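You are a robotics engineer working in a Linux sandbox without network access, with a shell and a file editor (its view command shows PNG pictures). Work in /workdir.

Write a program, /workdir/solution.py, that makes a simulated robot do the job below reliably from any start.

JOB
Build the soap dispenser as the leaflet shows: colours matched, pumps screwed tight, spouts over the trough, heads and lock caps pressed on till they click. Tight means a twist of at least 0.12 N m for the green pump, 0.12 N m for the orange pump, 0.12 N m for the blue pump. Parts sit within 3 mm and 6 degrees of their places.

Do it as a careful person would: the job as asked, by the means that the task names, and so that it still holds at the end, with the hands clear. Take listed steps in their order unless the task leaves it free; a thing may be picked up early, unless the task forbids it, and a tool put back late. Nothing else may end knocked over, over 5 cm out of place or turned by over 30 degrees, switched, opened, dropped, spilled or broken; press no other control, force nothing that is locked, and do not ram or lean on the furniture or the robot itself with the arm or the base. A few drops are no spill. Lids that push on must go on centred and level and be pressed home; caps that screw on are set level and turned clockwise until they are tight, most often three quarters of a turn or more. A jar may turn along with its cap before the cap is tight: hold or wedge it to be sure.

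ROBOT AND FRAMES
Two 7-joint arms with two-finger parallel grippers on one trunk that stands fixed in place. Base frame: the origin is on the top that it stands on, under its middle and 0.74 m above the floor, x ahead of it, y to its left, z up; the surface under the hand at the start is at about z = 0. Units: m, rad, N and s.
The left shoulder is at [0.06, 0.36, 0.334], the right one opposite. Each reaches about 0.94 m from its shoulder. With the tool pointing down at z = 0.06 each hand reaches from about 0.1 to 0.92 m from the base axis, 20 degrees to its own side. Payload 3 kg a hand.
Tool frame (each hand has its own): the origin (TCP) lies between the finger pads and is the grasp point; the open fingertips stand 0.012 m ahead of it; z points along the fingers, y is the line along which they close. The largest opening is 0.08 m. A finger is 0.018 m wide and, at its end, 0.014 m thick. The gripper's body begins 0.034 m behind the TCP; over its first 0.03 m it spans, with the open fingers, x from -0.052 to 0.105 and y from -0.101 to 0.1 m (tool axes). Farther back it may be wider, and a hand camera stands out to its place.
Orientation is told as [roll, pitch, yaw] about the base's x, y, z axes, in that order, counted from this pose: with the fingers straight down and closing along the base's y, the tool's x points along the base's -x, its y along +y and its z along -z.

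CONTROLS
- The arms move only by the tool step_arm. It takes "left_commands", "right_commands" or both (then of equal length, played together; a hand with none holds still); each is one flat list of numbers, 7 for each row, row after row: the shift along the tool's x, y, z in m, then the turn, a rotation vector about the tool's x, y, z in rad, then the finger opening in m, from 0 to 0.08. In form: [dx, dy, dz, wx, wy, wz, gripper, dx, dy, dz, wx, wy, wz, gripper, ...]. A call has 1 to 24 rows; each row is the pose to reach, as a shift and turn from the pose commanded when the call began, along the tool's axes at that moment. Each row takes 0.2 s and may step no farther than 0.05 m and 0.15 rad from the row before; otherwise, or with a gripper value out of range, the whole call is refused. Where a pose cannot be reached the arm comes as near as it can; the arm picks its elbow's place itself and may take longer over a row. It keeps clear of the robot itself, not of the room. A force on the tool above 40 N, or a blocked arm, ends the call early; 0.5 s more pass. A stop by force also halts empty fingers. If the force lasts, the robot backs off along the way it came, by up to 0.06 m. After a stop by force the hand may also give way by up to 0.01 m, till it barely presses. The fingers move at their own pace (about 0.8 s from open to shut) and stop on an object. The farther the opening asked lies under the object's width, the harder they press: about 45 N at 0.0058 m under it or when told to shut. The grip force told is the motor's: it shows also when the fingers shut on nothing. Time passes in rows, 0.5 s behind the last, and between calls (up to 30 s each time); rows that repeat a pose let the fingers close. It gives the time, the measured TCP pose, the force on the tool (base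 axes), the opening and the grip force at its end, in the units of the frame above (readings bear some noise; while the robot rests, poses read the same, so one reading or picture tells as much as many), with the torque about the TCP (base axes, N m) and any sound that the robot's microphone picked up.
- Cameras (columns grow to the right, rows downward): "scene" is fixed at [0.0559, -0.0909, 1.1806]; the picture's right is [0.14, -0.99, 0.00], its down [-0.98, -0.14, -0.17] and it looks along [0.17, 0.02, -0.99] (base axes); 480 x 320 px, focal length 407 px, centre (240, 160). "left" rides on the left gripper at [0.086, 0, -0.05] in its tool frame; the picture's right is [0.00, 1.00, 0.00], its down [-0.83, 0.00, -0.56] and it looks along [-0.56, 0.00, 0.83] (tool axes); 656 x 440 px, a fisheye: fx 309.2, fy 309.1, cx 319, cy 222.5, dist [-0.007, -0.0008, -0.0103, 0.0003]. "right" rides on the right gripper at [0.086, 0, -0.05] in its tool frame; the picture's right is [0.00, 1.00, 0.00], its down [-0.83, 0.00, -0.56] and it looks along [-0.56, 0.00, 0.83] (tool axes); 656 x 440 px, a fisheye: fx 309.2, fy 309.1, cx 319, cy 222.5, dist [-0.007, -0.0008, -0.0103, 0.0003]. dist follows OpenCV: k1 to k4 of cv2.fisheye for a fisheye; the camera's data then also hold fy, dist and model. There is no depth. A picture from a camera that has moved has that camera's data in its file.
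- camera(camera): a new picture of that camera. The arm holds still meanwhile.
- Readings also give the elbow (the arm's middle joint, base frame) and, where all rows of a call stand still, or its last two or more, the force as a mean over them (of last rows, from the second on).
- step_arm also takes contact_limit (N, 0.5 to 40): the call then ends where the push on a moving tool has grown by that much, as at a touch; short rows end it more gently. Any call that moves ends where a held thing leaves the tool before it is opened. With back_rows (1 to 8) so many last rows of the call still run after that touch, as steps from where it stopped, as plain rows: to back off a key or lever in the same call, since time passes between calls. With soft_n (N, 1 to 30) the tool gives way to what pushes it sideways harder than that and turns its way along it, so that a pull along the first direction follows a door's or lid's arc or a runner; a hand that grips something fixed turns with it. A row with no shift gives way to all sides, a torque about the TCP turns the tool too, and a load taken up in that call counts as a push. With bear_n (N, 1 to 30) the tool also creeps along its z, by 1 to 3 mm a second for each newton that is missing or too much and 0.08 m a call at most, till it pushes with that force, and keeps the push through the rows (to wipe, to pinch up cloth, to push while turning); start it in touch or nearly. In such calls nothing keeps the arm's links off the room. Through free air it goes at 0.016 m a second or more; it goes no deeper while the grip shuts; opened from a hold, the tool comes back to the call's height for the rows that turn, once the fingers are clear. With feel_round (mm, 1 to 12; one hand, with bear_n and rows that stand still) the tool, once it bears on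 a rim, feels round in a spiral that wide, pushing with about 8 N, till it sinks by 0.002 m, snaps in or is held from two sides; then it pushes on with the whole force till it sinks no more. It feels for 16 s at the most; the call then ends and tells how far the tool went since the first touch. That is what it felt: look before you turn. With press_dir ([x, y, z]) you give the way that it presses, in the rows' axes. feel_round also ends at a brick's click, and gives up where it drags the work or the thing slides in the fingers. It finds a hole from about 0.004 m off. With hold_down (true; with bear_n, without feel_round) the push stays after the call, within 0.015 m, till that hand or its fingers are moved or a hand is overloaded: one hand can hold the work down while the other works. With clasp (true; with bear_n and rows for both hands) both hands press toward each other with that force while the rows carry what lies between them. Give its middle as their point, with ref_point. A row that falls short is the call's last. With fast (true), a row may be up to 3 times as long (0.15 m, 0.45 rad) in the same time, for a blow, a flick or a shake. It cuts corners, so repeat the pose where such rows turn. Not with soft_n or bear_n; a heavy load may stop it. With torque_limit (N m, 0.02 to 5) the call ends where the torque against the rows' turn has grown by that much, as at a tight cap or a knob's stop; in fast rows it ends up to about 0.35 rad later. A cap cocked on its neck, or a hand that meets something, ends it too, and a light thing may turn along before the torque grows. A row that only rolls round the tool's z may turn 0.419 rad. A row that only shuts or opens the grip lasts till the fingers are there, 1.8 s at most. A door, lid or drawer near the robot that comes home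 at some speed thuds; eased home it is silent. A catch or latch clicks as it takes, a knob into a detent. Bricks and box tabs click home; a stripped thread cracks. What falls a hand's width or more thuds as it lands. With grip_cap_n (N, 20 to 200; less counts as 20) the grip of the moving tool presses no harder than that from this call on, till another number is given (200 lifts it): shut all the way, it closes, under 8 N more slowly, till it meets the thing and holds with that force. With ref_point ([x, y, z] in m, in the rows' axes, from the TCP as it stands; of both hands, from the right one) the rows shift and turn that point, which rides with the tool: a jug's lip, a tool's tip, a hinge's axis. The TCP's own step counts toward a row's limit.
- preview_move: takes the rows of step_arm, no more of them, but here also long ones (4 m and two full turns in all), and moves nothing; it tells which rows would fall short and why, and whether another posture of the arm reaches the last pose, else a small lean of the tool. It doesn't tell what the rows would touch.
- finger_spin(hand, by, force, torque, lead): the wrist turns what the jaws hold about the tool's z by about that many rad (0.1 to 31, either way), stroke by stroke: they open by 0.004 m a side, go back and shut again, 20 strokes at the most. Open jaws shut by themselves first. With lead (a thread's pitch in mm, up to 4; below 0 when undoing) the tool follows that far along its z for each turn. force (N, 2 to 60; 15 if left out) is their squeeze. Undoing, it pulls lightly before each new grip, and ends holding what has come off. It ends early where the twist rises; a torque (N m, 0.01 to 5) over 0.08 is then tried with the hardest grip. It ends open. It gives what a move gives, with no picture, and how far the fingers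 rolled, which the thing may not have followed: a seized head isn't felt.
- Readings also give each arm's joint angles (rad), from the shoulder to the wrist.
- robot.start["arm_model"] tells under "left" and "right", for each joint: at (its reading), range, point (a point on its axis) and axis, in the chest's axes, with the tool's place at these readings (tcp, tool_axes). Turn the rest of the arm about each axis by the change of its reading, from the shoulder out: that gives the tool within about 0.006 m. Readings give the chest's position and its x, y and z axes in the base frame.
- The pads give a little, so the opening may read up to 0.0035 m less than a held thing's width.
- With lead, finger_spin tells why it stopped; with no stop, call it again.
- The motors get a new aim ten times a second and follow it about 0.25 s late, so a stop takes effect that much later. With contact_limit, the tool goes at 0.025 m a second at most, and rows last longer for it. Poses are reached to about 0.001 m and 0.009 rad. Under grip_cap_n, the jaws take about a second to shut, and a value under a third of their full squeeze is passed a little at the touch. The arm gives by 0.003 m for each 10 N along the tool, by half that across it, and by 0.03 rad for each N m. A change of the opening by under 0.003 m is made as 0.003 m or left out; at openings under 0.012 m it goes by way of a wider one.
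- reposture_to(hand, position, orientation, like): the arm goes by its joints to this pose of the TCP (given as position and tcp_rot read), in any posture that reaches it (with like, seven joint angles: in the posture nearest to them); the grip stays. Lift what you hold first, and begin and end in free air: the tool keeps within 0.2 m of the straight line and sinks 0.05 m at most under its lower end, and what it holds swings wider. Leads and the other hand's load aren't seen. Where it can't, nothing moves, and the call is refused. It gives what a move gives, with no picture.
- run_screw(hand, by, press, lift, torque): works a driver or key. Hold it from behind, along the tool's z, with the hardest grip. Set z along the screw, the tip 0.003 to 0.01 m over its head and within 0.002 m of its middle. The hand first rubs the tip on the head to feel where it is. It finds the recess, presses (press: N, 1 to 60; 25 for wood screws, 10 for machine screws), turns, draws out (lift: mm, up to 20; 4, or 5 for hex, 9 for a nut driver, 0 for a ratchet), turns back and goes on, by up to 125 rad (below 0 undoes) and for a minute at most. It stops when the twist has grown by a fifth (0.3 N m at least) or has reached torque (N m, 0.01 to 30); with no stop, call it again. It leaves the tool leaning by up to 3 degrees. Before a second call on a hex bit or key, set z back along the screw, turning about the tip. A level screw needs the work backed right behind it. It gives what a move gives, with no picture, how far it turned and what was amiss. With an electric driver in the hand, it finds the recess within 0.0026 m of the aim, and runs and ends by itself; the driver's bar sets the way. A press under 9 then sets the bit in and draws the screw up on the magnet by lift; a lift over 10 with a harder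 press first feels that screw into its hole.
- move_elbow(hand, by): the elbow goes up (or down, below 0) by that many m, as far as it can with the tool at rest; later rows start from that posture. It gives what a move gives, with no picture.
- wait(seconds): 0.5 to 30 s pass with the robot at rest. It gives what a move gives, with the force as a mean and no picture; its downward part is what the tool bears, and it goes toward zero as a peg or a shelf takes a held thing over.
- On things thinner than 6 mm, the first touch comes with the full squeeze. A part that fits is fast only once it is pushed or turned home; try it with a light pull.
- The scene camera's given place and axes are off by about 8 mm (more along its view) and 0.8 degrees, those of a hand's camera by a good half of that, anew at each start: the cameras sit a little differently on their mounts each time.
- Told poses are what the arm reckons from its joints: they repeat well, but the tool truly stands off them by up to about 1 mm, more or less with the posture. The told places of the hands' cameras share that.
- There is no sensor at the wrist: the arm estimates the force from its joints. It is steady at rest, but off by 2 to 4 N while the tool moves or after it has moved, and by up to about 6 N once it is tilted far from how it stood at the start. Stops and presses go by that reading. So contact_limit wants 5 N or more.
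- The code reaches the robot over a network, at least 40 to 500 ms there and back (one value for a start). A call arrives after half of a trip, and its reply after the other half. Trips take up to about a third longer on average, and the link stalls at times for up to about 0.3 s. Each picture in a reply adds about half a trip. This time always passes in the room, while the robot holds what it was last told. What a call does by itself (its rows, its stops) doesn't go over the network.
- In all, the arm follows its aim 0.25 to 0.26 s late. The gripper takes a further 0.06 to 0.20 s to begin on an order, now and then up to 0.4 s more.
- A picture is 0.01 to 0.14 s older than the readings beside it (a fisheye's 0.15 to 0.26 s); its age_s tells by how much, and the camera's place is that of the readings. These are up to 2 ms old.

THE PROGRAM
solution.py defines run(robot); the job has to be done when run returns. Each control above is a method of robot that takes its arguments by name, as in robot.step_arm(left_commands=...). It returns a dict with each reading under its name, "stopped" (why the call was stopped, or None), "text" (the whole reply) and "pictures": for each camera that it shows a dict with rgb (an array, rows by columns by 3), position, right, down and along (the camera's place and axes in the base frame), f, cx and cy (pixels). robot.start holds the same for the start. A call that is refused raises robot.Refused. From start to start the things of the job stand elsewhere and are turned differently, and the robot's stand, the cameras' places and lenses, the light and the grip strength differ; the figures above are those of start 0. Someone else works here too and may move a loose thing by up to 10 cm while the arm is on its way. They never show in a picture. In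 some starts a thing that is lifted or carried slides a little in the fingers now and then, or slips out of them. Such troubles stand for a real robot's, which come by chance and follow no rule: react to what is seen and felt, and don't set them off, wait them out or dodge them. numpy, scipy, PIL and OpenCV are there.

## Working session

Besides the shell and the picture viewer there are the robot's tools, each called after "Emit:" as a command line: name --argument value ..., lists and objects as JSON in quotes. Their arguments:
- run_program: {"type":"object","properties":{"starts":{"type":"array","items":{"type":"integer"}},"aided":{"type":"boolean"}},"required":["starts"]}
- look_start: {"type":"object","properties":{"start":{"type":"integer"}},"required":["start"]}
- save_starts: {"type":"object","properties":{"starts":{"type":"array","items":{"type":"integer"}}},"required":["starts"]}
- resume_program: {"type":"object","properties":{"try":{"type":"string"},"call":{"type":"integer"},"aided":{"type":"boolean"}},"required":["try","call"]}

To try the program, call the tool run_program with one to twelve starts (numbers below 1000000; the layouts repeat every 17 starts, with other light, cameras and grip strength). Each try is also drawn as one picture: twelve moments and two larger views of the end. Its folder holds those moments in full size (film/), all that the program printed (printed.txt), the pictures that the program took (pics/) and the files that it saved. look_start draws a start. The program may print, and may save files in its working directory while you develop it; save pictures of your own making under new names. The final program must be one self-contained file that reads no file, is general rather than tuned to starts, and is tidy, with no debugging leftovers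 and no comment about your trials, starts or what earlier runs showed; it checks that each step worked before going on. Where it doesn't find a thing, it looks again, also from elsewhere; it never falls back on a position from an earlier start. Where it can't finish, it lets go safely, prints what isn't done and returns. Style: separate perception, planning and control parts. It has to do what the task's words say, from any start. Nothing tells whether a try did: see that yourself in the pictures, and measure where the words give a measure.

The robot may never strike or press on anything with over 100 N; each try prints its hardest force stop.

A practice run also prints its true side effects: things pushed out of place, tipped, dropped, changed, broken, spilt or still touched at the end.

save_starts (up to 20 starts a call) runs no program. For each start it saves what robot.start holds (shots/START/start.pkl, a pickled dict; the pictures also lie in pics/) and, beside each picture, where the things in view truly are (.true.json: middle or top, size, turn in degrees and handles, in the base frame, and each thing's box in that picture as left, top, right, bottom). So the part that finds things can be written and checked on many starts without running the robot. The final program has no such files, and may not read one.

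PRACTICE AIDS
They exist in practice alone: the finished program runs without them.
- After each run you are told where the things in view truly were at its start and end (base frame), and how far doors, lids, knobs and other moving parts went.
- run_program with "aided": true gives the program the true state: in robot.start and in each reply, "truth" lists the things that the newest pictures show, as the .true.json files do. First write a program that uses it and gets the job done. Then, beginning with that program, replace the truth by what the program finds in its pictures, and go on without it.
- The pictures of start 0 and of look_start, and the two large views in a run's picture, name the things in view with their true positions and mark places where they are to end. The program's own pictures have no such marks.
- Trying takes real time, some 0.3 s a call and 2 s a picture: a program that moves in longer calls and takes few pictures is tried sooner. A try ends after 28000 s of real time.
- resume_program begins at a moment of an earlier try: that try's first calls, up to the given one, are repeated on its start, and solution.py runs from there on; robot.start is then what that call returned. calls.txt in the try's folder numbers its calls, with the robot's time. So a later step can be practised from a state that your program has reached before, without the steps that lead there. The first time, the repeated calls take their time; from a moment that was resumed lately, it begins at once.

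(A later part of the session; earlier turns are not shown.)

```bash
cd /workdir; cat src/h_control.py src/i_scout.py
```

```text
# ======================================================================================
# Control: one hand's moves, grip and camera
# ======================================================================================

SWING = np.array([0.9] * 6 + [2.0])     # longest move of each joint in one call
TOUCH = 8                               # force that counts as a touch


class Trouble(Exception):
    """A step did not go as planned."""


def floats(values):
    return [float(value) for value in np.ravel(values)]


class Hand:
    """Drives one arm and keeps its latest readings."""

    def __init__(self, robot, world, name):
        self.robot, self.world, self.name = robot, world, name
        self.arm = ARMS[name]
        self.camera = None
        self.part, self.grip, self.held = None, None, None
        self._read(robot.start)
        self.aim = self.pose
        self.opening = min(WIDEST, self.width)

    def _read(self, reply):
        def reading(key):
            return reply[f"{self.name}_{key}"]

        self.pose = pose(reading("position"), Rotation.from_euler("xyz", reading("tcp_rot")).as_rotvec()) @ TOOL_DOWN
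        self.force, self.torque = np.array(reading("contact_force")), np.array(reading("torque"))
        self.width = reading("gripper_width")
        self.world.postures[self.name] = self.arm.from_readings(np.array(reading("joint angles")))
        self.stopped = reply.get("stopped")
        self.heard = reply.get("heard") or ""
        self.text = reply.get("text", "")
        self.short = "out of reach" in self.text
        if self.part:
            self.part.pose = self.pose @ self.held

    @property
    def posture(self):
        return self.world.postures[self.name]

    @property
    def boxes(self):
        return hand_boxes(self.width, self.part, self.held)

    def play(self, tools, **options):
        """Runs the tool through the poses, one row each. Tells whether it got to the end."""
        for first in range(0, len(tools), 24):
            steps = [inverse(self.aim) @ tool for tool in tools[first:first + 24]]
            rows = [[*step[:3, 3], *turn_of(step), self.opening] for step in steps]
            self._read(self.robot.step_arm(**{f"{self.name}_commands": floats(rows)}, **options))
            if self.stopped or self.short:
                self.aim = self.pose
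                return False
            self.aim = self.aim @ pose(steps[-1][:3, 3], turn_of(steps[-1]))
        return True

    def move(self, *tools, step=0.025, **options):
        return self.play(densely([self.aim, *tools], step, 0.12)[1:], **options)

    def open_to(self, opening):
        self.opening = opening
        return self.play([self.aim])

    def creep(self, *tools):
        """Moves on till the first touch. Tells whether there was none."""
        return self.move(*tools, step=0.008, contact_limit=TOUCH)

    def steer(self, tool, points):
        """Goes to the pose, and makes up for sticking joints till the points, which ride with the tool, are in line."""
        self.move(tool)
        for _ in range(3):
            if np.linalg.norm((apply(self.pose, points) - apply(tool, points))[:, :2], axis=1).max() < 0.5 * MM:
                break
            self.move(*between(self.aim, tool @ inverse(self.pose) @ self.aim, [0.6]))

    def bear(self, force, **options):
        """Pushes straight down for a second. Tells whether something clicked."""
        self.play([self.aim] * 5, bear_n=force, press_dir=floats(-self.aim[2, :3]), **options)
        self.aim = self.pose
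        return bool(self.heard)

    def withdraw(self, tools):
        """Goes on through those of the poses that lie above the tool."""
        higher = [tool for tool in tools if tool[2, 3] > self.pose[2, 3] + MM]
        return self.move(*higher)

    def spans(self, width):
        """Whether the shut fingers have something of that width between them."""
        return max(0.3 * width, width - 6 * MM) < self.width < width + 3 * MM

    def hold(self, part, grip):
        self.part, self.grip, self.held = part, grip, inverse(grip.tool)
        part.in_hand, part.on = True, None

    def let_go(self):
        self.part.in_hand, self.part = False, None
        self.open_to(self.grip.open)

    def swing(self, posture, splits=2):
        """A straight move of the joints; one that is refused is tried again in halves."""
        tool = self.arm.tool(posture)
        angles = Rotation.from_matrix((tool @ TOOL_DOWN)[:3, :3]).as_euler("xyz")
        try:
            self._read(self.robot.reposture_to(hand=self.name, position=floats(tool[:3, 3]), orientation=floats(angles),
                                               like=floats(self.arm.to_readings(posture))))
        except self.robot.Refused as refusal:
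            if not splits:
                raise Trouble(f"the {self.name} arm refuses its path: {refusal}")
            self.swing((self.posture + posture) / 2, splits - 1)
            self.swing(posture, splits - 1)
        self.aim = self.pose if self.stopped else tool
        if self.stopped:
            raise Trouble(f"the {self.name} arm was stopped on its way: {self.stopped}")

    def travel(self, posture):
        """Goes to the posture round everything that is known, and over the clutter if it can."""
        for above in (CLUTTER, 0):
            space = Space(self.world, self.name, self.world.things, above, self.world.postures[OTHER[self.name]])
            path = space.path(posture, self.boxes)
            if path:
                break
        else:
            raise Trouble(f"the {self.name} arm finds no free path")
        for goal in path:
            count = math.ceil(np.abs((goal - self.posture) / SWING).max())
            for stop in np.linspace(self.posture, goal, count + 1)[1:]:
                self.swing(stop)

    def rest(self, seconds=0.5):
        self._read(self.robot.wait(seconds=seconds))

    def look(self):
        self.rest()
        picture = self.robot.camera(camera=self.name)["pictures"][self.name]
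        if self.camera is None:
            axes = Rotation.from_matrix(np.c_[picture["right"], picture["down"], picture["along"]])
            self.camera = Camera(inverse(self.pose) @ pose(picture["position"], axes.as_rotvec()), np.zeros(2))
        load = self.part and self.part.kind.shape.hull.at(self.held)
        return View(picture, self.pose, self.width, self.camera, arm_balls(self.world.postures), load)


class Crew:
    """Both hands. Only one of them is away from its parking posture at a time."""

    def __init__(self, robot, world):
        self.hands = {name: Hand(robot, world, name) for name in HANDS}

    def __iter__(self):
        return iter(self.hands.values())

    @property
    def loaded(self):
        return next((hand for hand in self if hand.part), None)

    def park(self, names=HANDS):
        for name in names:
            if np.abs(self.hands[name].posture - PARK).max() > 0.05:
                self.hands[name].travel(PARK)

    def bring(self, name, posture):
        self.park([OTHER[name]])
        self.hands[name].travel(posture)
        return self.hands[name]
# ======================================================================================
# The job: getting to know the room and the things
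# ======================================================================================

class Scout:
    """Takes the pictures that tell where the room and the things are."""

    def __init__(self, world, crew):
        self.world, self.crew = world, crew

    def views_from(self, stations):
        views = []
        for name, posture in stations:
            try:
                views.append(self.crew.bring(name, posture).look())
            except Trouble as trouble:
                print(f"a view is left out: {trouble}")
        return views

    def views_of(self, point, distances, count, hands=None):
        return self.views_from(vantages(self.world, hands or self.crew, point, distances, count))

    def overview(self):
        return self.views_from([(name, posture) for name in HANDS for posture in (PEER, PARK)])

    def learn_room(self):
        """Raises the hands and finds the table, the walls and the leaflet from above."""
        world = self.world
        ahead, left = np.max([hand.pose[:2, 3] for hand in self.crew], 0) + 0.13
        world.room = Boxes.joined([blanket(0.28, beyond=0.42), walls(max(0.75, ahead), max(0.5, left))])
        for hand in self.crew:
            hand.move(raised(hand.aim, 0.1))
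        self.crew.park()
        views = self.overview()
        for hand in self.crew:
            hand.camera.table_tint = table_tint([view for view in views if view.camera is hand.camera])
        world.table = Survey(views).table()
        world.leaflet.pose = find_leaflet(world, views)
        if world.leaflet.pose is not None:
            world.room = walls(*world.table[1])
        return views

    def calibrate(self, views):
        """Learns how each camera truly sits on its hand, from views all round the stand."""
        world = self.world
        for hand in self.crew:
            for _ in range(3):
                matches = survey_of(world, views).matches(world.stand, np.eye(4), 1)
                if matches:
                    place = matches[0][1]
                    around = self.views_of(place[:3, 3] + (0, 0, 0.02), (0.27, 0.35), 8, [hand])
                    trials = [calibrate(world.stand, place @ planar(yaw=twin), around, [world.leaflet])
                              for twin in STAND.twins if around]
                    found, mount = max(trials, key=lambda trial: trial[0].support, default=(Fit(place, 0, 0), None))
                    if found.support > 0.65:
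                        hand.camera.mount = mount
                        break
                views = self.overview()
            else:
                print(f"the {hand.name} camera stays as it was told")

    def survey(self):
        """Finds everything anew. Looks closer at what is in doubt, and elsewhere for what is missing."""
        world = self.world
        views = self.overview()
        if world.stand.pose is None:
            world.stand.pose = getattr(survey_of(world, views).find(world.stand), "pose", None)
        middle = np.mean(world.table, 0)[1] if world.stand.pose is None else world.stand.pose[1, 3]
        views += self.sweep((0.13, 0.42), middle + np.array([-0.39, -0.13, 0.13, 0.39]))
        doubtful = locate(world, views)
        for sweep in (((0.02, 0.28, 0.55), (-0.52, -0.26, 0, 0.26, 0.52)), ((0.15, 0.4), (-0.65, -0.2, 0.2, 0.65))):
            if not doubtful:
                break
            for thing in doubtful:
                if thing.pose is not None:
                    views += self.views_of(thing.pose[:3, 3], (0.27, 0.35), 2)
            if any(thing.pose is None for thing in doubtful):
                views += self.sweep(sweep[0], middle + np.array(sweep[1]))
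            doubtful = locate(world, views)
        return doubtful

    def sweep(self, xs, ys):
        stations = [station for x in xs for y in ys for station in vantages(self.world, self.crew, (x, y, 0), (0.35,), 1)]
        return self.views_from(sorted(stations, key=lambda station: (station[0], station[1][0])))
```

```bash
cd /workdir; cat src/j_job.py dev/hook.py; cat lib.py mk.sh
```

```text
# ======================================================================================
# The job: building the dispenser
# ======================================================================================

ATTEMPTS = 7
RESTS_HIGH = {CAP: 0.0075, PUMP: 0.0065, HEAD: 0.006}   # over its seat, before it is pressed or screwed home
GOES_ON = {PUMP: BOTTLE, HEAD: PUMP}
LEAD = 0.0032 / (2 * math.pi)                           # of a pump's thread, for each radian
TIGHT = 0.25                                            # twice what is asked: the reading of the twist is coarse


def corrected(tools, first):
    """The poses, moved together so that they begin at first."""
    return [first @ inverse(tools[0]) @ tool for tool in tools]


def far_apart(a, b):
    return distance(a, b) > 8 * MM or angle_between(a, b) > 0.15


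class Builder:
    """Carries out the steps of the leaflet and checks each of them."""

    def __init__(self, robot):
        self.world = World()
        self.crew = Crew(robot, self.world)
        self.scout = Scout(self.world, self.crew)

    def build(self):
        self.scout.calibrate(self.scout.learn_room())
        self.scout.survey()
        for part in self.world.parts:
            for _ in range(ATTEMPTS):
                try:
                    self.install(part)
                    break
                except Trouble as trouble:
                    print(f"{part}: {trouble}")
                    self.recover()
            else:
                return

    def install(self, part):
        for _ in range(6):
            if not part.seated:
                self.carry(part)
        if not part.seated:
            raise Trouble("it does not get to its seat")
        if not part.done:
            self.screw(part) if part.kind is PUMP else self.tap_home(part)

    def recover(self):
        """Takes note of a part that has left the fingers, and looks at everything anew."""
        hand = self.crew.loaded
        if hand and not hand.spans(hand.grip.width):
            hand.part.pose = planar(*hand.part.pose[:2, 3], 0, yaw_of(hand.part.pose)) @ hand.part.kind.rests[0]
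            hand.let_go()
        for hand in self.crew:
            if not hand.part:
                hand.open_to(WIDEST)
        self.scout.survey()

    def carry(self, part):
        """One carry that brings the part nearer to its seat."""
        world, hand = self.world, self.crew.loaded
        if world.stand.pose is None or part.pose is None:
            raise Trouble("it is nowhere to be seen")
        if hand:
            self.put(placing(world, hand.part, hand.name, hand.grip, hand.held, hand.part is part))
        else:
            way = next_transfer(world, part)
            if not way:
                raise Trouble("no hand can get at it")
            if self.take(way):
                self.put(way)

    def take(self, way):
        """Picks the part up. Tells whether it did: one that is not quite where it was thought to be needs a new plan."""
        world, part = self.world, way.part
        hand = self.crew.bring(way.hand, way.take.posture)
        hand.open_to(WIDEST)
        believed, views = part.pose, [hand.look()]
        if part.on:
            sighted(world, part.on, views)
        if not sighted(world, part, views):
            raise Trouble(f"the {part} is not where it was")
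        if far_apart(part.pose, believed):
            return False
        hand.open_to(way.grip.open)
        tools = [part.pose @ inverse(believed) @ tool for tool in way.take.tools]
        try:
            if not hand.creep(*tools[-1:1:-1]):
                raise Trouble("something is in the way")
            views.append(hand.look())
            confirm(world, part, views, 1)
            tools = [part.pose @ inverse(believed) @ tool for tool in way.take.tools]
            if not hand.creep(tools[1], tools[0]):
                raise Trouble("something is in the way")
            hand.open_to(0)
            if not hand.spans(way.grip.width):
                hand.open_to(way.grip.open)
                raise Trouble("the fingers missed it")
            hand.hold(part, way.grip)
        except Trouble:
            part.failed.add((way.hand, way.grip))
            raise
        finally:
            lifted = hand.withdraw(tools)
        if not lifted or not hand.spans(way.grip.width):
            raise Trouble("it did not come up with the hand")
        return True

    def aim(self, hand, way, closely):
        """Looks at the part in the fingers and at its seat. Gives the part's place and the tool's pose for it."""
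        world, part, view = self.world, way.part, hand.look()
        if not hand.spans(hand.grip.width):
            raise Trouble("it has slipped out")
        hand.held = fit_in_hand(world, part, hand.held, view).pose
        place = way.leave.place
        if way.seats:
            if closely:
                confirm(world, world.stand, [view], 1)
            elif not sighted(world, world.stand, [self.look_past_bar(hand) if part.kind is BAR else view]):
                raise Trouble("the stand is not where it was")
            place = min(alike(part, world.goal(part)), key=lambda goal: angle_between(goal, way.leave.place))
            if closely and part.kind in GOES_ON:
                below = world.part(GOES_ON[part.kind], part.colour)
                confirm(world, below, [view], 0.7)
                place[:2, 3] = below.pose[:2, 3]
        return place, place @ inverse(hand.held)

    def look_past_bar(self, hand):
        """The bar in the hand hides the stand, unless the hand steps aside."""
        space, here = Space(self.world, hand.name, self.world.things), hand.aim
        for side in (0.06, -0.06, 0):
            aside = shifted(here, side * self.world.stand.pose[:3, 1])
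            if space.gap(hand.boxes, [aside])[0] > 0.01 and space.course([here, aside], hand.boxes, hand.posture[None]):
                break
        hand.move(aside)
        return hand.look()

    def put(self, way):
        """Brings the part in the hand to its place and lets go of it, unless that needs a new plan."""
        world, part, kind = self.world, way.part, way.part.kind
        if not way.leave:
            raise Trouble(f"there is no room to set the {part} down")
        hand = self.crew.bring(way.hand, way.leave.posture)
        place, tool = self.aim(hand, way, closely=False)
        if far_apart(tool, way.leave.tools[0]):
            return
        tools = corrected(way.leave.tools, tool)
        above = min(kind.entry, 0.021) + 0.004 if way.seats else 0.008
        try:
            if not hand.creep(*tools[-1:0:-1], raised(tool, above)):
                raise Trouble("something is in the way")
            place, tool = self.aim(hand, way, closely=True)
            tools = corrected(tools, tool)
            low, high = kind.shape.outline.bounds()
            hand.steer(raised(tool, above), apply(hand.held, [(low[0, 0], 0, 0), (high[0, 0], 0, 0)]))
            hand.move(raised(hand.aim, -above - 0.005), step=0.004, contact_limit=TOUCH)
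            if way.seats:
                self.seat(hand, place)
            hand.let_go()
            part.pose, part.on = place, world.stand if way.seats else None
            part.failed.clear()
        finally:
            hand.withdraw(tools)
        hand.open_to(WIDEST)
        if not way.seats and not sighted(world, part, [hand.look()]):
            raise Trouble(f"the {part} did not stay as it was set down")

    def seat(self, hand, place):
        """Makes sure that the part, which has just touched down, is in its seat, and presses it home if it clicks in."""
        part = hand.part

        def height():
            return part.pose[2, 3] - place[2, 3] - RESTS_HIGH.get(part.kind, 0)

        if not hand.spans(hand.grip.width):
            raise Trouble("it has slipped out")
        if height() > 0.003:
            hand.bear(10, feel_round=3)
        if height() > 0.003:
            raise Trouble("it does not go into its seat")
        if part.kind in (CAP, HEAD):
            part.fast = any(hand.bear(force) for force in (15, 22, 30, 30))

    def work_on(self, part, height, opening, sweeps):
        """Brings a hand over a seated part. Gives the hand, the tool's poses from its work upward, and its sweep."""
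        world = self.world
        plan = stance(world, part, height, opening, sweeps)
        if not plan:
            raise Trouble("no hand can get at it")
        hand = self.crew.bring(plan.hand, plan.posture)
        hand.open_to(WIDEST)
        believed, views = world.stand.pose, [hand.look()]
        if not sighted(world, world.stand, views) or far_apart(world.stand.pose, believed):
            raise Trouble("the stand is not where it was")
        found = fit(part, raised(world.goal(part), RESTS_HIGH[part.kind] / 2), views, spread(0.7, 0.7, 3), world.besides(part))
        if found.support < SURE:
            part.on = None
            raise Trouble("it is not on its seat")
        tool = world.stand.pose @ inverse(believed) @ plan.tools[0]
        tool[:2, 3] = found.pose[:2, 3]
        hand.open_to(opening)
        return hand, corrected(plan.tools, tool), plan.sweep

    def tap_home(self, part):
        """Presses a cap or a head home with the shut fingertips."""
        top = part.kind.shape.outline.bounds()[1][0, 2]
        hand, tools, _ = self.work_on(part, top + FINGER_AHEAD, 0, [0])
        hand.creep(raised(tools[0], -0.003))
        for depth in (0.006, 0.009, 0.012):
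            part.fast = hand.pose[2, 3] < tools[0][2, 3] + 0.002 or "snap" in hand.heard
            if not part.fast:
                hand.move(raised(hand.pose, -depth), step=0.002)
        hand.withdraw(tools)
        if not part.fast:
            raise Trouble("it does not click home")

    def screw(self, pump):
        """Turns the pump clockwise, stroke by stroke, till the twist is high and stays so."""
        opening = 0.042
        hand, tools, sweep = self.work_on(pump, 0.019, opening, [0.9, 0.6, 0.35])
        stroke = [tools[0] @ planar(z=LEAD * turn, yaw=turn - sweep) for turn in np.linspace(0, 2 * sweep, 2 + int(13 * sweep))]
        turned = 0.0
        try:
            hand.move(raised(stroke[0], 0.04))
            while not pump.fast:
                if turned > 25:
                    raise Trouble("it turns without getting tight")
                if not hand.creep(stroke[0]):
                    raise Trouble("something is in the way")
                hand.open_to(0)
                if not hand.spans(pump.kind.grips[0].width):
                    raise Trouble("the fingers missed it")
                slack = hand.torque[2]
                ended = hand.play(stroke[1:], torque_limit=0.2)
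                turned += angle_between(stroke[0], hand.pose)
                if not ended:
                    hand.play([hand.aim @ planar(yaw=0.1)] * 3)
                    pump.fast = abs(hand.torque[2] - slack) > TIGHT
                hand.open_to(opening)
                hand.move(stroke[0] if not pump.fast else hand.aim)
        finally:
            hand.open_to(opening)
            hand.withdraw([raised(hand.aim, 0.06)])

    def finish(self):
        """Leaves nothing in the hands, takes them out of the way and tells what is not done."""
        hand = self.crew.loaded
        try:
            if hand:
                self.put(placing(self.world, hand.part, hand.name, hand.grip, hand.held, False))
            self.crew.park()
        except Trouble as trouble:
            print(trouble)
        missing = [str(part) for part in self.world.parts if not part.done]
        print("not done: " + ", ".join(missing) if missing else "the dispenser is built")


def run(robot):
    builder = Builder(robot)
    try:
        builder.build()
    except (Trouble, robot.Refused) as trouble:
        print(trouble)
    builder.finish()
import pickle,time
np.set_printoptions(precision=3,suppress=True,linewidth=170)
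_LOG=open('log.txt','w'); CLK=[0]
def log(*a): print(*a,file=_LOG,flush=True)
_print=print
def print(*a,**k):
    _print(*a,**k)
    if 'file' not in k: log('!!',*a)
def show(T): return '['+' '.join(f'{x:.1f}' for x in T[:3,3]*1000)+'|'+' '.join(f'{x:.1f}' for x in np.degrees(turn_of(T)))+']'
_vi=View.__init__
def _vi2(s,picture,*a): _vi(s,picture,*a); s.pic={k:picture[k] for k in('rgb','f','fy','cx','cy','dist')}; s.opening=a[1]
View.__init__=_vi2
_lk=Hand.look; NV=[0]
def _lk2(s):
    v=_lk(s); v.side=s.name; NV[0]+=1; v.n=NV[0]; w=s.world
    v.load=s.part and (w.parts.index(s.part),s.held)
    if w.stand.pose is not None: pickle.dump(dict(vdict(v),world=wdict(w)),open(f'v{v.n}.pkl','wb'))
    return v
Hand.look=_lk2
def vdict(v): return dict(pic=v.pic,tool=v.tool,mount=v.camera.mount,tint=v.camera.table_tint,balls=v.balls,hand=v.side,opening=v.opening,load=v.load,n=v.n)
def wdict(w): return dict(table=w.table,things=[(t.pose,None if t.on is None else w.fixtures.index(t.on)) for t in w.fixtures+w.parts],in_hand=[k for k,p in enumerate(w.parts) if p.in_hand])
_loc=locate; NL=[0]; QUIET=[0]
def locate(w,views):
    QUIET[0]=1; before=wdict(w); d=_loc(w,views); NL[0]+=1; QUIET[0]=0
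    pickle.dump(dict(views=[vdict(v) for v in views],before=before,after=wdict(w)),open(f'locate{NL[0]}.pkl','wb'))
    moved=[f'{t}{show(t.pose)}' for t,(P,_) in zip(w.fixtures+w.parts,before['things']) if P is not None and t.pose is not None and distance(P,t.pose)>0.006]
    log('locate',NL[0],len(views),'doubt',[str(t) for t in d],'moved',moved); return d
_cal=calibrate
def calibrate(t,g,V,sc):
    QUIET[0]=1; f,M=_cal(t,g,V,sc); QUIET[0]=0
    if f.support>0.5: log('cal',len(V),round(f.support,2),show(inverse(V[0].camera.mount)@M))
    return f,M
_fit=fit
def fit(thing,guess,views,play,scenery=(),pivot=None):
    f=_fit(thing,guess,views,play,scenery,pivot)
    if not QUIET[0] and NL[0]: log(f'     fit v{views[-1].n} {thing} {play[0]*1000:.1f}',show(inverse(guess)@f.pose),f'{f.support:.2f}/{f.count}')
    return f
_rd=Hand._read
def _rd2(s,r):
    _rd(s,r); CLK[0]=r.get('clock')
    if s.stopped or s.heard or s.short: log(f'     t={CLK[0]} z={s.pose[2,3]*1000:.1f} F={s.force} Tz={s.torque[2]:.2f} w={s.width}',s.heard,(s.stopped or '')[:150],'SHORT '+s.text[:200] if s.short else '')
Hand._read=_rd2
def _trace(cls,name,before,after=None):
    f=getattr(cls,name)
    def g(s,*a,**k):
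        if before: log(before(s,*a,**k))
        r=f(s,*a,**k)
        if after: log(after(s,r,*a,**k))
        return r
    setattr(cls,name,g)
_trace(Builder,'take',lambda s,w:f"== t={CLK[0]} cpu={time.process_time():.0f} take {w.part} {w.hand} grip#{w.part.kind.grips.index(w.grip) if w.grip in w.part.kind.grips else -1} {w.grip.cost:.1f}+{w.take.cost:.1f}+{w.leave.cost:.1f} {'' if w.seats else 'RELAY '+show(w.leave.place)}",lambda s,r,w:f'   took {r} w={s.crew.hands[w.hand].width}')
_trace(Builder,'seat',lambda s,h,p:f'   touch {show(inverse(p)@h.part.pose)}',lambda s,r,h,p:f'   seated {show(inverse(p)@h.part.pose)} fast={h.part.fast}')
_trace(Builder,'screw',lambda s,p:f'== t={CLK[0]} screw {p}',lambda s,r,p:f'   screwed t={CLK[0]}')
_trace(Builder,'tap_home',lambda s,p:f'== t={CLK[0]} tap {p}')
_trace(Hand,'steer',None,lambda s,r,t,P:f'   miss {((apply(s.pose,P)-apply(t,P))[:,:2]*1000).round(1).tolist()}')
import glob,pickle,time,sys,warnings
import numpy as np
for _f in sorted(glob.glob('/workdir/src/*.py')): exec(compile(open(_f).read(),_f,'exec'))
DEBUG=False
np.set_printoptions(precision=4,suppress=True,linewidth=170)
BASEBALLS=np.array([(0.06,y,z,0.08) for y in(-.36,.36) for z in(0.05,0.14,0.22,0.3)])
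def told(p):
    T=np.eye(4); T[:3,:3]=Rotation.from_matrix(np.c_[p['right'],p['down'],p['along']]).as_matrix(); T[:3,3]=p['position']; return T
def oldview(run,n,mount=None,opening=0.08):
    d=pickle.load(open(f'{run}/{n}.pkl','rb')); p=d['pic']; tool=np.eye(4); tool[:3,3],tool[:3,:3]=d['pose']
    M=np.eye(4); M[:3,:3]=np.c_[(0,1,0),(-0.8267,0,-0.5627),(-0.5627,0,0.8267)]; M[:3,:3]=Rotation.from_matrix(M[:3,:3]).as_matrix(); M[:3,3]=(0.086,0,-0.05)
    v=View(p,told(p)@inverse(M),opening,Camera(M,None) if mount is None else mount,BASEBALLS); v.rgb=p['rgb']
    if v.camera.table_tint is None: v.camera.table_tint=mode_tint(v)
    v.x=0; v.name=n; v.truth=d.get('truth'); return v
def show(T): return f'{(T[:3,3]*1000).round(2)} yaw {np.degrees(yaw_of(T)):.2f} tilt {np.degrees(tilt_of(T)):.2f}'
def overlay(items,size=(480,360),cols=4,name='pics/a.png',pad=12,whole=False):
    """items: (view,[(kind,pose)...],scenery,label)"""
    ims=[]
    for v,things,scen,label in items:
        uvs=[v.project(EdgeScan(k,P,v,scen,2).points) for k,P in things]; uv=np.vstack(uvs+[np.zeros((0,2))])
        if not len(uv) or whole: lo,hi=np.array([0,0.]),np.array([656,440.])
        else: lo,hi=uv.min(0)-pad,uv.max(0)+pad
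        sc=min(size[0]/(hi-lo)[0],size[1]/(hi-lo)[1]); c=(lo+hi)/2
        M=np.array([[-sc,0,size[0]/2+sc*c[0]],[0,-sc,size[1]/2+sc*c[1]]])
        im=cv2.warpAffine(v.rgb,M,size,flags=cv2.INTER_CUBIC); im=(255*(im/255.)**0.7).astype(np.uint8)
        for u,col in zip(uvs,itertools.cycle([(255,0,60),(255,255,0),(0,255,255)])):
            for q in u@M[:,:2].T+M[:,2]: cv2.circle(im,(int(q[0]*16),int(q[1]*16)),12,col,-1,cv2.LINE_AA,4)
        cv2.putText(im,label,(3,14),0,0.5,(255,255,0)); ims.append(im)
    cols=min(cols,len(ims))
    while len(ims)%cols: ims.append(ims[0]*0)
    cv2.imwrite(name,np.vstack([np.hstack(ims[i:i+cols]) for i in range(0,len(ims),cols)])[...,::-1])

def mode_tint(v):
    t=v.raw_tint[20:-20:3,100:-100:3].reshape(-1,2); c=np.median(t,0)
    for r in(0.1,0.06,0.04,0.03,0.03): c=t[np.linalg.norm(t-c,axis=1)<r].mean(0)
    return c

def views_of(f,told=False):
    cams={}; V=[]
    for d in pickle.load(open(f,'rb')):
        cam=cams.setdefault(d['hand'],Camera(d['told'] if told else d['mount'],d['tint']))
        v=View(d['pic'],d['tool'],0.08,cam,d['balls']); v.rgb=d['pic']['rgb']; v.side=d['hand']; V.append(v)
    return V

def survey_views(run):
    cams={}; out={}
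    for f in ('mid','cal_left','cal_right','high'):
        out[f]=[]
        for d in pickle.load(open(f'{run}/{f}.pkl','rb')):
            cam=cams.setdefault(d['hand'],Camera(d['mount'],d['tint']))
            if f.startswith('cal'): cam.mount=d['mount']
            v=View(d['pic'],d['tool'],0.08,cam,d['balls']); v.rgb=d['pic']['rgb']; v.side=d['hand']; out[f].append(v)
    return out
def srun(i): return sorted(glob.glob(f'runs/02[0-2]_start{i}/mid.pkl'))[-1][:-8]
def set_world(w,d):
    w.table=d['table']; w.room=walls(*w.table[1]); w.postures={h:PARK for h in HANDS}
    for t,(P,on) in zip(w.fixtures+w.parts,d['things']): t.pose=P; t.on=None if on is None else w.fixtures[on]
    return w
def mkviews(L):
    cams={}; V=[]
    for d in L:
        v=View(d['pic'],d['tool'],d.get('opening',0.08),cams.setdefault(d['hand'],Camera(d['mount'],d['tint'])),d['balls']); v.rgb=d['pic']['rgb']; v.side=d['hand']; V.append(v)
    return V
def wdict(w): return dict(table=w.table,things=[(t.pose,None if t.on is None else w.fixtures.index(t.on)) for t in w.fixtures+w.parts])
Ls=pickle.load(open('/workdir/layouts.pkl','rb'))
def err(i,t):
    o=[]
    if t.pose is None: return (999,0)
    for k,c,P in Ls[i%17]:
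        if k==t.kind.name and c==t.colour:
            D=inverse(P)@t.pose; o.append((np.linalg.norm(D[:3,3])*1000,0 if t.kind.turns==ROUND else np.degrees(wrap(yaw_of(D),2*math.pi/t.kind.turns))))
    return min(o) if o else (-1,0)
def errs(i,w): return ' '.join(f'{t}!{e[0]:.0f}/{e[1]:.0f}' for t in w.fixtures+w.parts for e in[err(i,t)] if e[0]>2.5 or abs(e[1])>2.5)
def found(i): return set_world(World(),pickle.load(open(f'/workdir/found{i}.pkl','rb')))
BGR={'green':(60,160,60),'orange':(0,130,255),'blue':(220,100,30),'wood':(120,170,200),'grey':(110,110,110)}
def topmap(w,label='',extra=(),sc=480,x=(-0.1,0.85),y=(-0.7,0.85)):
    im=np.full((int((x[1]-x[0])*sc),int((y[1]-y[0])*sc),3),255,np.uint8)
    def px(P): return np.c_[(y[1]-P[:,1])*sc,(x[1]-P[:,0])*sc]
    def draw(B,col,fill=True):
        for c in B.corners():
            h=cv2.convexHull((px(c)*16).astype(np.int32))
            cv2.fillConvexPoly(im,h,col,cv2.LINE_AA,4) if fill else cv2.polylines(im,[h],True,col,1,cv2.LINE_AA,4)
    draw(w.room,(220,220,220)); draw(ROBOT_FITTINGS,(200,200,200))
    for s in(-1,1): cv2.circle(im,tuple(px(np.array([[0.06,0.36*s]]))[0].astype(int)),int(0.07*sc),(150,150,150),1)
    for t in w.things: draw(t.hull,BGR[t.tint] if t.kind not in(BAR,TROUGH,CAP) else (200,0,200),t.kind is not LEAFLET and t.kind is not STAND)
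    for B,col in extra: draw(B,col,False)
    cv2.putText(im,label,(3,16),0,0.6,(0,0,0)); return im
def sheet(ims,cols=2,name='pics/a.png'):
    ims=list(ims)
    while len(ims)%cols: ims.append(ims[0]*0)
    cv2.imwrite(name,np.vstack([np.hstack(ims[i:i+cols]) for i in range(0,len(ims),cols)]))
def orthoview(v,c,half,z,px=500):
    g=np.linspace(half,-half,px); P=np.stack([c[0]+g[:,None]+0*g,c[1]+g[None,:]+0*g[:,None],z+0*g[:,None]+0*g],-1)
    im=cv2.remap(v.rgb,v.project(P).astype(np.float32),None,cv2.INTER_CUBIC); im=(255*(im/255.)**0.8).astype(np.uint8)[...,::-1].copy()
    for a in np.arange(-1,1,0.05):
        for ax in (0,1):
            k=int(round((c[ax]+half-a)/(2*half)*(px-1)))
            if 0<=k<px:
                s=im[k] if ax==0 else im[:,k]; s[::6]=(0,255,255)
                cv2.putText(im,f'{a*1000:.0f}',(0,k) if ax==0 else (k,10),0,0.35,(0,255,255))
    return im
def wire(v,B,im,col=(0,255,255),sc=1):
    for c in B.corners():
        for i in range(8):
            for b in (1,2,4):
                if not i&b:
                    P=np.linspace(c[i],c[i|b],40); ok=apply(inverse(v.pose),P)[:,2]>0.01; u=v.project(P)[ok]*sc
                    if len(u)>1: cv2.polylines(im,[(u*16).astype(np.int32)],False,col,1,cv2.LINE_AA,4)
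    return im
def bright(v,sc=1): return cv2.resize((255*(v.rgb/255.)**0.7).astype(np.uint8)[...,::-1],None,fx=sc,fy=sc,interpolation=cv2.INTER_CUBIC)
#!/bin/sh
# usage: mk.sh [dev files...]
cd /workdir; { for f in src/*.py; do cat $f; printf '\n\n'; done; for f in "$@"; do cat $f; done; } > solution.py
```

```bash
cd /workdir; cat runs/026_start5/log.txt | cut -c1-160 | grep -v 'fit v' | head -150; ls runs/026_start5 | head -20; grep -n "blue name" -A12 runs/026_start5/log.txt | cut -c1-140 | head -60
```

```text
cal 8 0.81 [-2.3 -0.1 -3.1|-0.1 -0.2 0.2]
cal 8 0.82 [0.3 1.7 -4.0|-0.4 -0.1 0.2]
locate 1 12 doubt [] moved []
== t=172.0 cpu=48 take green name plate right grip#0 0.0+0.1+0.8 
   took True w=0.003
   miss [[-0.2, 0.4], [-0.1, 0.5]]
     t=234.5 z=45.6 F=[-2.   0.9 -0.5] Tz=0.01 w=0.003  stopped in row 6 (right hand): the force on the tool changed by as much as was asked; the commanded pose
   touch [0.4 -0.5 1.4|-0.1 -0.2 -0.4]
   seated [0.4 -0.5 1.4|-0.1 -0.2 -0.4] fast=False
== t=239.2 cpu=56 take orange name plate right grip#1 0.3+0.6+0.5 
   took True w=0.003
   miss [[0.4, -0.7], [0.5, -0.6]]
     t=287.9 z=55.3 F=[-1.8  1.3  0.3] Tz=0.03 w=0.003  stopped in row 2 (right hand): the force on the tool changed by as much as was asked; the commanded pose
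   touch [-2.0 -0.3 14.5|0.4 -0.2 -0.2]
     t=293.5 z=45.8 F=[-2.5 -0.1  3. ] Tz=-0.03 w=0.003  stopped in row 5 (right hand): it sank and bears again, or is held from two sides; the commanded pose i
!! orange name plate: it does not go into its seat
locate 2 12 doubt [] moved []
   miss [[0.4, -0.8], [0.3, -0.7]]
     t=379.6 z=36.7 F=[-0.6  0.4  1. ] Tz=0.06 w=0.003  stopped in row 4 (right hand): the force on the tool changed by as much as was asked; the commanded pose
== t=386.4 cpu=63 take orange name plate right grip#1 0.3+0.1+0.5 
   took True w=0.003
   miss [[0.4, 0.2], [0.1, 0.1]]
     t=425.3 z=46.9 F=[-1.6 -0.4  1.1] Tz=-0.01 w=0.003  stopped in row 5 (right hand): the force on the tool changed by as much as was asked; the commanded pos
   touch [-0.3 -0.2 3.0|-0.1 0.1 0.3]
     t=432.0 z=46.6 F=[-2.5  2.1 -1. ] Tz=0.07 w=0.003  stopped in row 5 (right hand): it sank and bears again, or is held from two sides; the commanded pose is
   seated [-1.5 -0.6 2.7|1.8 -0.2 0.5] fast=False
== t=436.8 cpu=68 take blue name plate right grip#29 2.3+0.5+1.1 
   took True w=0.0429
   miss [[-0.0, -0.4], [0.1, -0.3]]
     t=487.5 z=46.7 F=[-1.7  1.3  0.3] Tz=-0.04 w=0.0429  stopped in row 6 (right hand): the force on the tool changed by as much as was asked; the commanded po
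   touch [0.1 -0.4 -0.0|0.2 0.0 0.1]
   seated [0.1 -0.4 -0.0|0.2 0.0 0.1] fast=False
== t=492.2 cpu=76 take trough right grip#12 0.6+0.3+0.8 
   took True w=0.0019
   miss [[-0.3, -0.2], [-0.0, 0.0]]
     t=543.4 z=31.4 F=[-1.5  1.   0.8] Tz=-0.06 w=0.0019  stopped in row 4 (right hand): the force on the tool changed by as much as was asked; the commanded po
   touch [0.0 -0.2 0.4|0.1 -0.1 0.1]
   seated [0.0 -0.2 0.4|0.1 -0.1 0.1] fast=False
== t=548.2 cpu=78 take green bottle left grip#0 0.0+0.4+0.2 
   took True w=0.0464
   miss [[0.0, -0.2], [-0.1, -0.2]]
     t=589.6 z=84.1 F=[-0.3 -0.1 -0.8] Tz=0.23 w=0.046  stopped in row 8 (left hand): the force on the tool changed by as much as was asked; the commanded pose 
   touch [0.3 -0.4 0.8|-0.0 0.0 -0.1]
   seated [0.3 -0.4 0.8|-0.0 0.0 -0.1] fast=False
== t=594.2 cpu=79 take orange bottle left grip#0 0.0+0.2+0.1 
   took True w=0.046
   miss [[-0.2, 0.3], [-0.1, 0.3]]
     t=626.6 z=85.6 F=[ 0.5 -0.1 -0.8] Tz=0.00 w=0.046  stopped in row 8 (left hand): the force on the tool changed by as much as was asked; the commanded pose 
   touch [0.3 0.2 0.9|-0.1 -0.0 0.2]
   seated [0.3 0.2 0.9|-0.1 -0.0 0.2] fast=False
== t=631.3 cpu=80 take blue bottle left grip#0 0.0+0.1+0.1 
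   took True w=0.046
   miss [[0.0, 0.2], [-0.1, 0.1]]
     t=667.9 z=84.2 F=[0.4 0.6 0.9] Tz=0.07 w=0.046  stopped in row 8 (left hand): the force on the tool changed by as much as was asked; the commanded pose now
   touch [1.4 -0.3 -0.5|-0.2 -0.3 0.0]
   seated [1.4 -0.3 -0.5|-0.2 -0.3 0.0] fast=False
== t=672.6 cpu=81 take lock bar left grip#0 0.0+0.1+0.1 
   took True w=0.0452
   miss [[-0.4, -0.2], [0.7, 0.4]]
     t=710.7 z=106.9 F=[ 0.2 -0.4  0.6] Tz=0.24 w=0.0452  stopped in row 8 (left hand): the force on the tool changed by as much as was asked; the commanded pos
   touch [0.2 0.4 1.2|0.0 -0.1 0.3]
   seated [0.2 0.4 1.2|0.0 -0.1 0.3] fast=False
== t=714.9 cpu=83 take lock cap left grip#3 0.6+0.4+0.1 
   took True w=0.0179
   miss [[-0.3, 0.3], [-0.3, 0.4]]
     t=748.5 z=118.2 F=[2.3 0.1 1. ] Tz=0.14 w=0.0179  stopped in row 6 (left hand): the force on the tool changed by as much as was asked; the commanded pose n
   touch [-0.1 -0.4 0.9|-0.1 -0.1 0.2]
     t=752.0 z=116.1 F=[-0.5  6.9 20.3] Tz=0.12 w=0.0179 snap  
   seated [0.0 -0.1 -1.2|-0.0 -0.1 0.1] fast=True
== t=756.8 cpu=85 take lock cap right grip#3 0.6+0.1+0.2 
   took True w=0.0179
   miss [[-0.2, -0.4], [-0.2, -0.4]]
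     t=793.3 z=117.0 F=[-2.3  1.6  0.3] Tz=0.15 w=0.0179  stopped in row 6 (right hand): the force on the tool changed by as much as was asked; the commanded po
   touch [0.2 -0.5 1.4|0.0 0.1 0.2]
     t=798.5 z=115.5 F=[-4.3 -6.  29.1] Tz=0.12 w=0.0179 snap  
   seated [0.9 -0.4 -0.1|0.1 -0.0 0.1] fast=True
== t=803.2 cpu=86 take green pump right grip#1 0.3+0.2+0.2 
   took True w=0.03
   miss [[0.2, 0.1], [0.2, 0.0]]
     t=836.9 z=122.4 F=[-0.5  0.2  0.1] Tz=0.06 w=0.03  stopped in row 7 (right hand): the force on the tool changed by as much as was asked; the commanded pose
   touch [0.3 0.5 7.6|-0.0 0.2 0.0]
   seated [0.3 0.5 7.6|-0.0 0.2 0.0] fast=False
== t=841.5 screw green pump
     t=907.6 z=117.1 F=[ 0.2 -0.2  0.1] Tz=0.16 w=0.0308  stopped in row 8 (left hand): the torque grew by the amount asked; the commanded pose is now the measu
     t=916.5 z=118.5 F=[1.3 0.5 0.2] Tz=-0.06 w=0.0308  stopped in row 3 (left hand): the torque grew by the amount asked; the commanded pose is now the measure
     t=947.0 z=118.2 F=[-0.2  0.3 -1.3] Tz=-0.10 w=0.0308  stopped in row 3 (left hand): the torque grew by the amount asked; the commanded pose is now the meas
   screwed t=952.8
== t=952.8 cpu=88 take orange pump left grip#0 0.0+0.1+0.1 
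   took True w=0.0308
   miss [[0.0, 0.5], [0.0, 0.5]]
     t=988.7 z=121.4 F=[0.5 1.2 0.6] Tz=-0.05 w=0.0308  stopped in row 7 (left hand): the force on the tool changed by as much as was asked; the commanded pose 
   touch [-0.1 0.2 7.2|0.1 -0.2 0.0]
   seated [-0.1 0.2 7.2|0.1 -0.2 0.0] fast=False
== t=993.4 screw orange pump
     t=1078.0 z=117.4 F=[ 1.2  1.6 -1.3] Tz=-0.03 w=0.0308  stopped in row 12 (left hand): the torque grew by the amount asked; the commanded pose is now the me
     t=1088.5 z=118.7 F=[-1.3 -0.6 -0.3] Tz=-0.15 w=0.0308  stopped in row 2 (left hand): the torque grew by the amount asked; the commanded pose is now the mea
     t=1095.9 z=117.9 F=[ 0.8  0.4 -1.1] Tz=0.14 w=0.0312  stopped in row 2 (left hand): the torque grew by the amount asked; the commanded pose is now the meas
   screwed t=1101.8
== t=1101.8 cpu=91 take blue pump left grip#2 0.3+0.2+0.1 
   took True w=0.0304
   miss [[-0.5, -0.3], [-0.5, -0.4]]
     t=1141.6 z=123.5 F=[-1.3 -0.1 -0.6] Tz=0.09 w=0.0304  stopped in row 6 (left hand): the force on the tool changed by as much as was asked; the commanded po
   touch [0.3 -0.4 7.8|-0.2 0.1 -0.1]
   seated [0.3 -0.4 7.8|-0.2 0.1 -0.1] fast=False
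== t=1146.2 screw blue pump
!! blue pump: it is not on its seat
locate 3 12 doubt ['blue pump'] moved ['blue pump[260.5 -133.6 101.9|0.0 0.0 -15.8]']
locate 4 14 doubt [] moved []
== t=1231.5 cpu=100 take blue pump left grip#0 0.0+0.1+0.1 
   took True w=0.0315
   miss [[1.2, 0.2], [1.0, 0.1]]
     t=1270.9 z=127.2 F=[ 2.5  0.8 -0.1] Tz=0.04 w=0.0308  stopped in row 6 (left hand): the force on the tool changed by as much as was asked; the commanded po
   touch [-1.5 -1.6 13.4|0.0 -0.0 0.3]
     t=1279.6 z=121.7 F=[-0.3  1.1  0.4] Tz=-0.03 w=0.0304  stopped in row 5 (left hand): it sank and bears again, or is held from two sides; the commanded pose
   seated [-3.6 -7.7 7.9|0.4 -0.1 0.5] fast=False
== t=1284.4 screw blue pump
     t=1327.3 z=118.8 F=[-0.4 -0.2 -1.1] Tz=0.13 w=0.0304  stopped in row 10 (left hand): the torque grew by the amount asked; the commanded pose is now the mea
     t=1370.0 z=118.7 F=[ 0.5 -0.1 -1.2] Tz=0.03 w=0.0304  stopped in row 3 (left hand): the torque grew by the amount asked; the commanded pose is now the meas
     t=1377.5 z=118.8 F=[ 0.4  0.8 -1.4] Tz=0.00 w=0.0308  stopped in row 3 (left hand): the torque grew by the amount asked; the commanded pose is now the meas
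     t=1384.9 z=119.2 F=[ 1.  -0.4 -1.2] Tz=0.06 w=0.0308  stopped in row 3 (left hand): the torque grew by the amount asked; the commanded pose is now the meas
     t=1393.5 z=118.5 F=[-0.8 -0.5 -0.9] Tz=0.08 w=0.03  stopped in row 9 (left hand): the torque grew by the amount asked; the commanded pose is now the measur
   screwed t=1399.2
== t=1399.2 cpu=103 take green pump head right grip#47 1.5+2.0+0.5 
   took True w=0.0217
   miss [[0.3, -0.1], [0.3, -0.1]]
     t=1443.2 z=149.9 F=[-3.2  1.2  0.5] Tz=0.01 w=0.0217  stopped in row 5 (right hand): the force on the tool changed by as much as was asked; the commanded p
   touch [-0.6 0.7 5.0|0.1 0.1 -0.0]
     t=1446.8 z=144.4 F=[-4.9 -1.7 21.7] Tz=0.16 w=0.0217 snap  
   seated [-1.0 1.3 -0.5|0.3 0.5 -0.0] fast=True
== t=1451.6 cpu=105 take orange pump head right grip#48 1.8+1.0+0.1 
   took True w=0.0217
   miss [[0.1, -0.1], [0.1, -0.1]]
     t=1496.5 z=158.3 F=[-2.4  0.9  0.4] Tz=0.16 w=0.0217  stopped in row 3 (right hand): the force on the tool changed by as much as was asked; the commanded p
   touch [0.2 0.0 12.9|-0.2 0.0 0.1]
     t=1507.4 z=151.9 F=[1.  0.7 0. ] Tz=0.12 w=0.0217  stopped in row 5 (right hand): it sank and bears again, or is held from two sides; the commanded pose is
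     t=1510.9 z=147.5 F=[ 0.7 -3.8 22.2] Tz=0.04 w=0.0217 snap  
   seated [-0.6 -1.4 2.1|0.9 -0.1 -0.0] fast=True
== t=1515.8 cpu=106 take blue pump head left grip#55 1.5+0.9+0.1 
   took True w=0.0217
   miss [[0.3, -0.3], [0.4, -0.3]]
     t=1559.8 z=157.0 F=[ 0.4  0.3 -0.9] Tz=0.21 w=0.0217  stopped in row 3 (left hand): the force on the tool changed by as much as was asked; the commanded po
   touch [0.2 0.0 12.3|-0.0 -0.0 0.1]
     t=1566.5 z=150.5 F=[ 0.6 -0.1 -0.3] Tz=0.20 w=0.0217  stopped in row 5 (left hand): it sank and bears again, or is held from two sides; the commanded pose 
     t=1568.2 z=145.9 F=[ 0.7  2.5 13.5] Tz=0.24 w=0.0217 snap  
   seated [0.4 -2.0 1.2|-0.0 -0.8 0.1] fast=True
!! the dispenser is built
calls.txt
film
film.png
locate1.pkl
locate2.pkl
locate3.pkl
locate4.pkl
log.txt
pics
printed.txt
solution.py
v100.pkl
v101.pkl
v102.pkl
v103.pkl
v104.pkl
v105.pkl
v106.pkl
v107.pkl
v108.pkl
67:== t=436.8 cpu=68 take blue name plate right grip#29 2.3+0.5+1.1 
68-     fit v60 plate holder 3.0 [-0.7 0.1 -0.7|0.0 0.0 0.2] 1.00/235
69-     fit v60 plate holder 1.0 [-0.0 0.1 -0.2|0.0 0.0 0.0] 1.00/236
70:     fit v60 blue name plate 3.0 [0.1 -0.5 -0.1|0.0 0.0 -0.4] 0.70/106
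71:     fit v60 blue name plate 1.0 [0.0 0.0 -0.0|0.0 0.0 -0.0] 0.70/106
72:     fit v61 blue name plate 1.0 [0.2 0.1 -0.1|0.0 0.0 0.1] 0.59/204
73-   took True w=0.0429
74:     fit v62 blue name plate 1.0 [-0.1 1.8 -0.5|2.5 0.0 -0.0] 0.88/109
75:     fit v62 blue name plate 4.0 [-0.0 1.3 0.0|4.0 0.1 -0.1] 0.94/109
76-     fit v62 stand 3.0 [-0.1 -0.2 -0.5|0.0 0.0 0.0] 0.78/886
77-     fit v62 stand 1.0 [-0.0 0.0 -0.1|0.0 0.0 0.0] 0.79/875
78:     fit v63 blue name plate 1.0 [-0.1 -0.8 0.4|0.1 0.0 -0.0] 0.97/109
79:     fit v63 blue name plate 4.0 [-0.1 -1.1 0.7|0.7 0.0 -0.1] 0.97/109
80-     fit v63 stand 1.0 [-0.5 -0.3 0.8|0.0 0.0 0.0] 0.61/623
81-   miss [[-0.0, -0.4], [0.1, -0.3]]
82-     t=487.5 z=46.7 F=[-1.7  1.3  0.3] Tz=-0.04 w=0.0429  stopped in row 6 (right hand): the force on the tool changed by as much as was 
83-   touch [0.1 -0.4 -0.0|0.2 0.0 0.1]
84-   seated [0.1 -0.4 -0.0|0.2 0.0 0.1] fast=False
85-== t=492.2 cpu=76 take trough right grip#12 0.6+0.3+0.8 
86-     fit v64 trough 3.0 [0.2 0.2 -0.2|0.0 0.0 0.0] 0.90/290
87-     fit v64 trough 1.0 [0.0 0.0 -0.1|0.0 0.0 0.0] 0.91/290
88-     fit v65 trough 1.0 [-0.0 -0.1 -0.1|0.0 0.0 0.0] 0.91/518
89-   took True w=0.0019
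90-     fit v66 trough 1.0 [0.2 -0.0 -0.0|-0.1 -0.1 -0.2] 0.69/142
91-     fit v66 trough 4.0 [0.5 -0.0 -0.1|-0.1 0.5 0.0] 0.64/142
```

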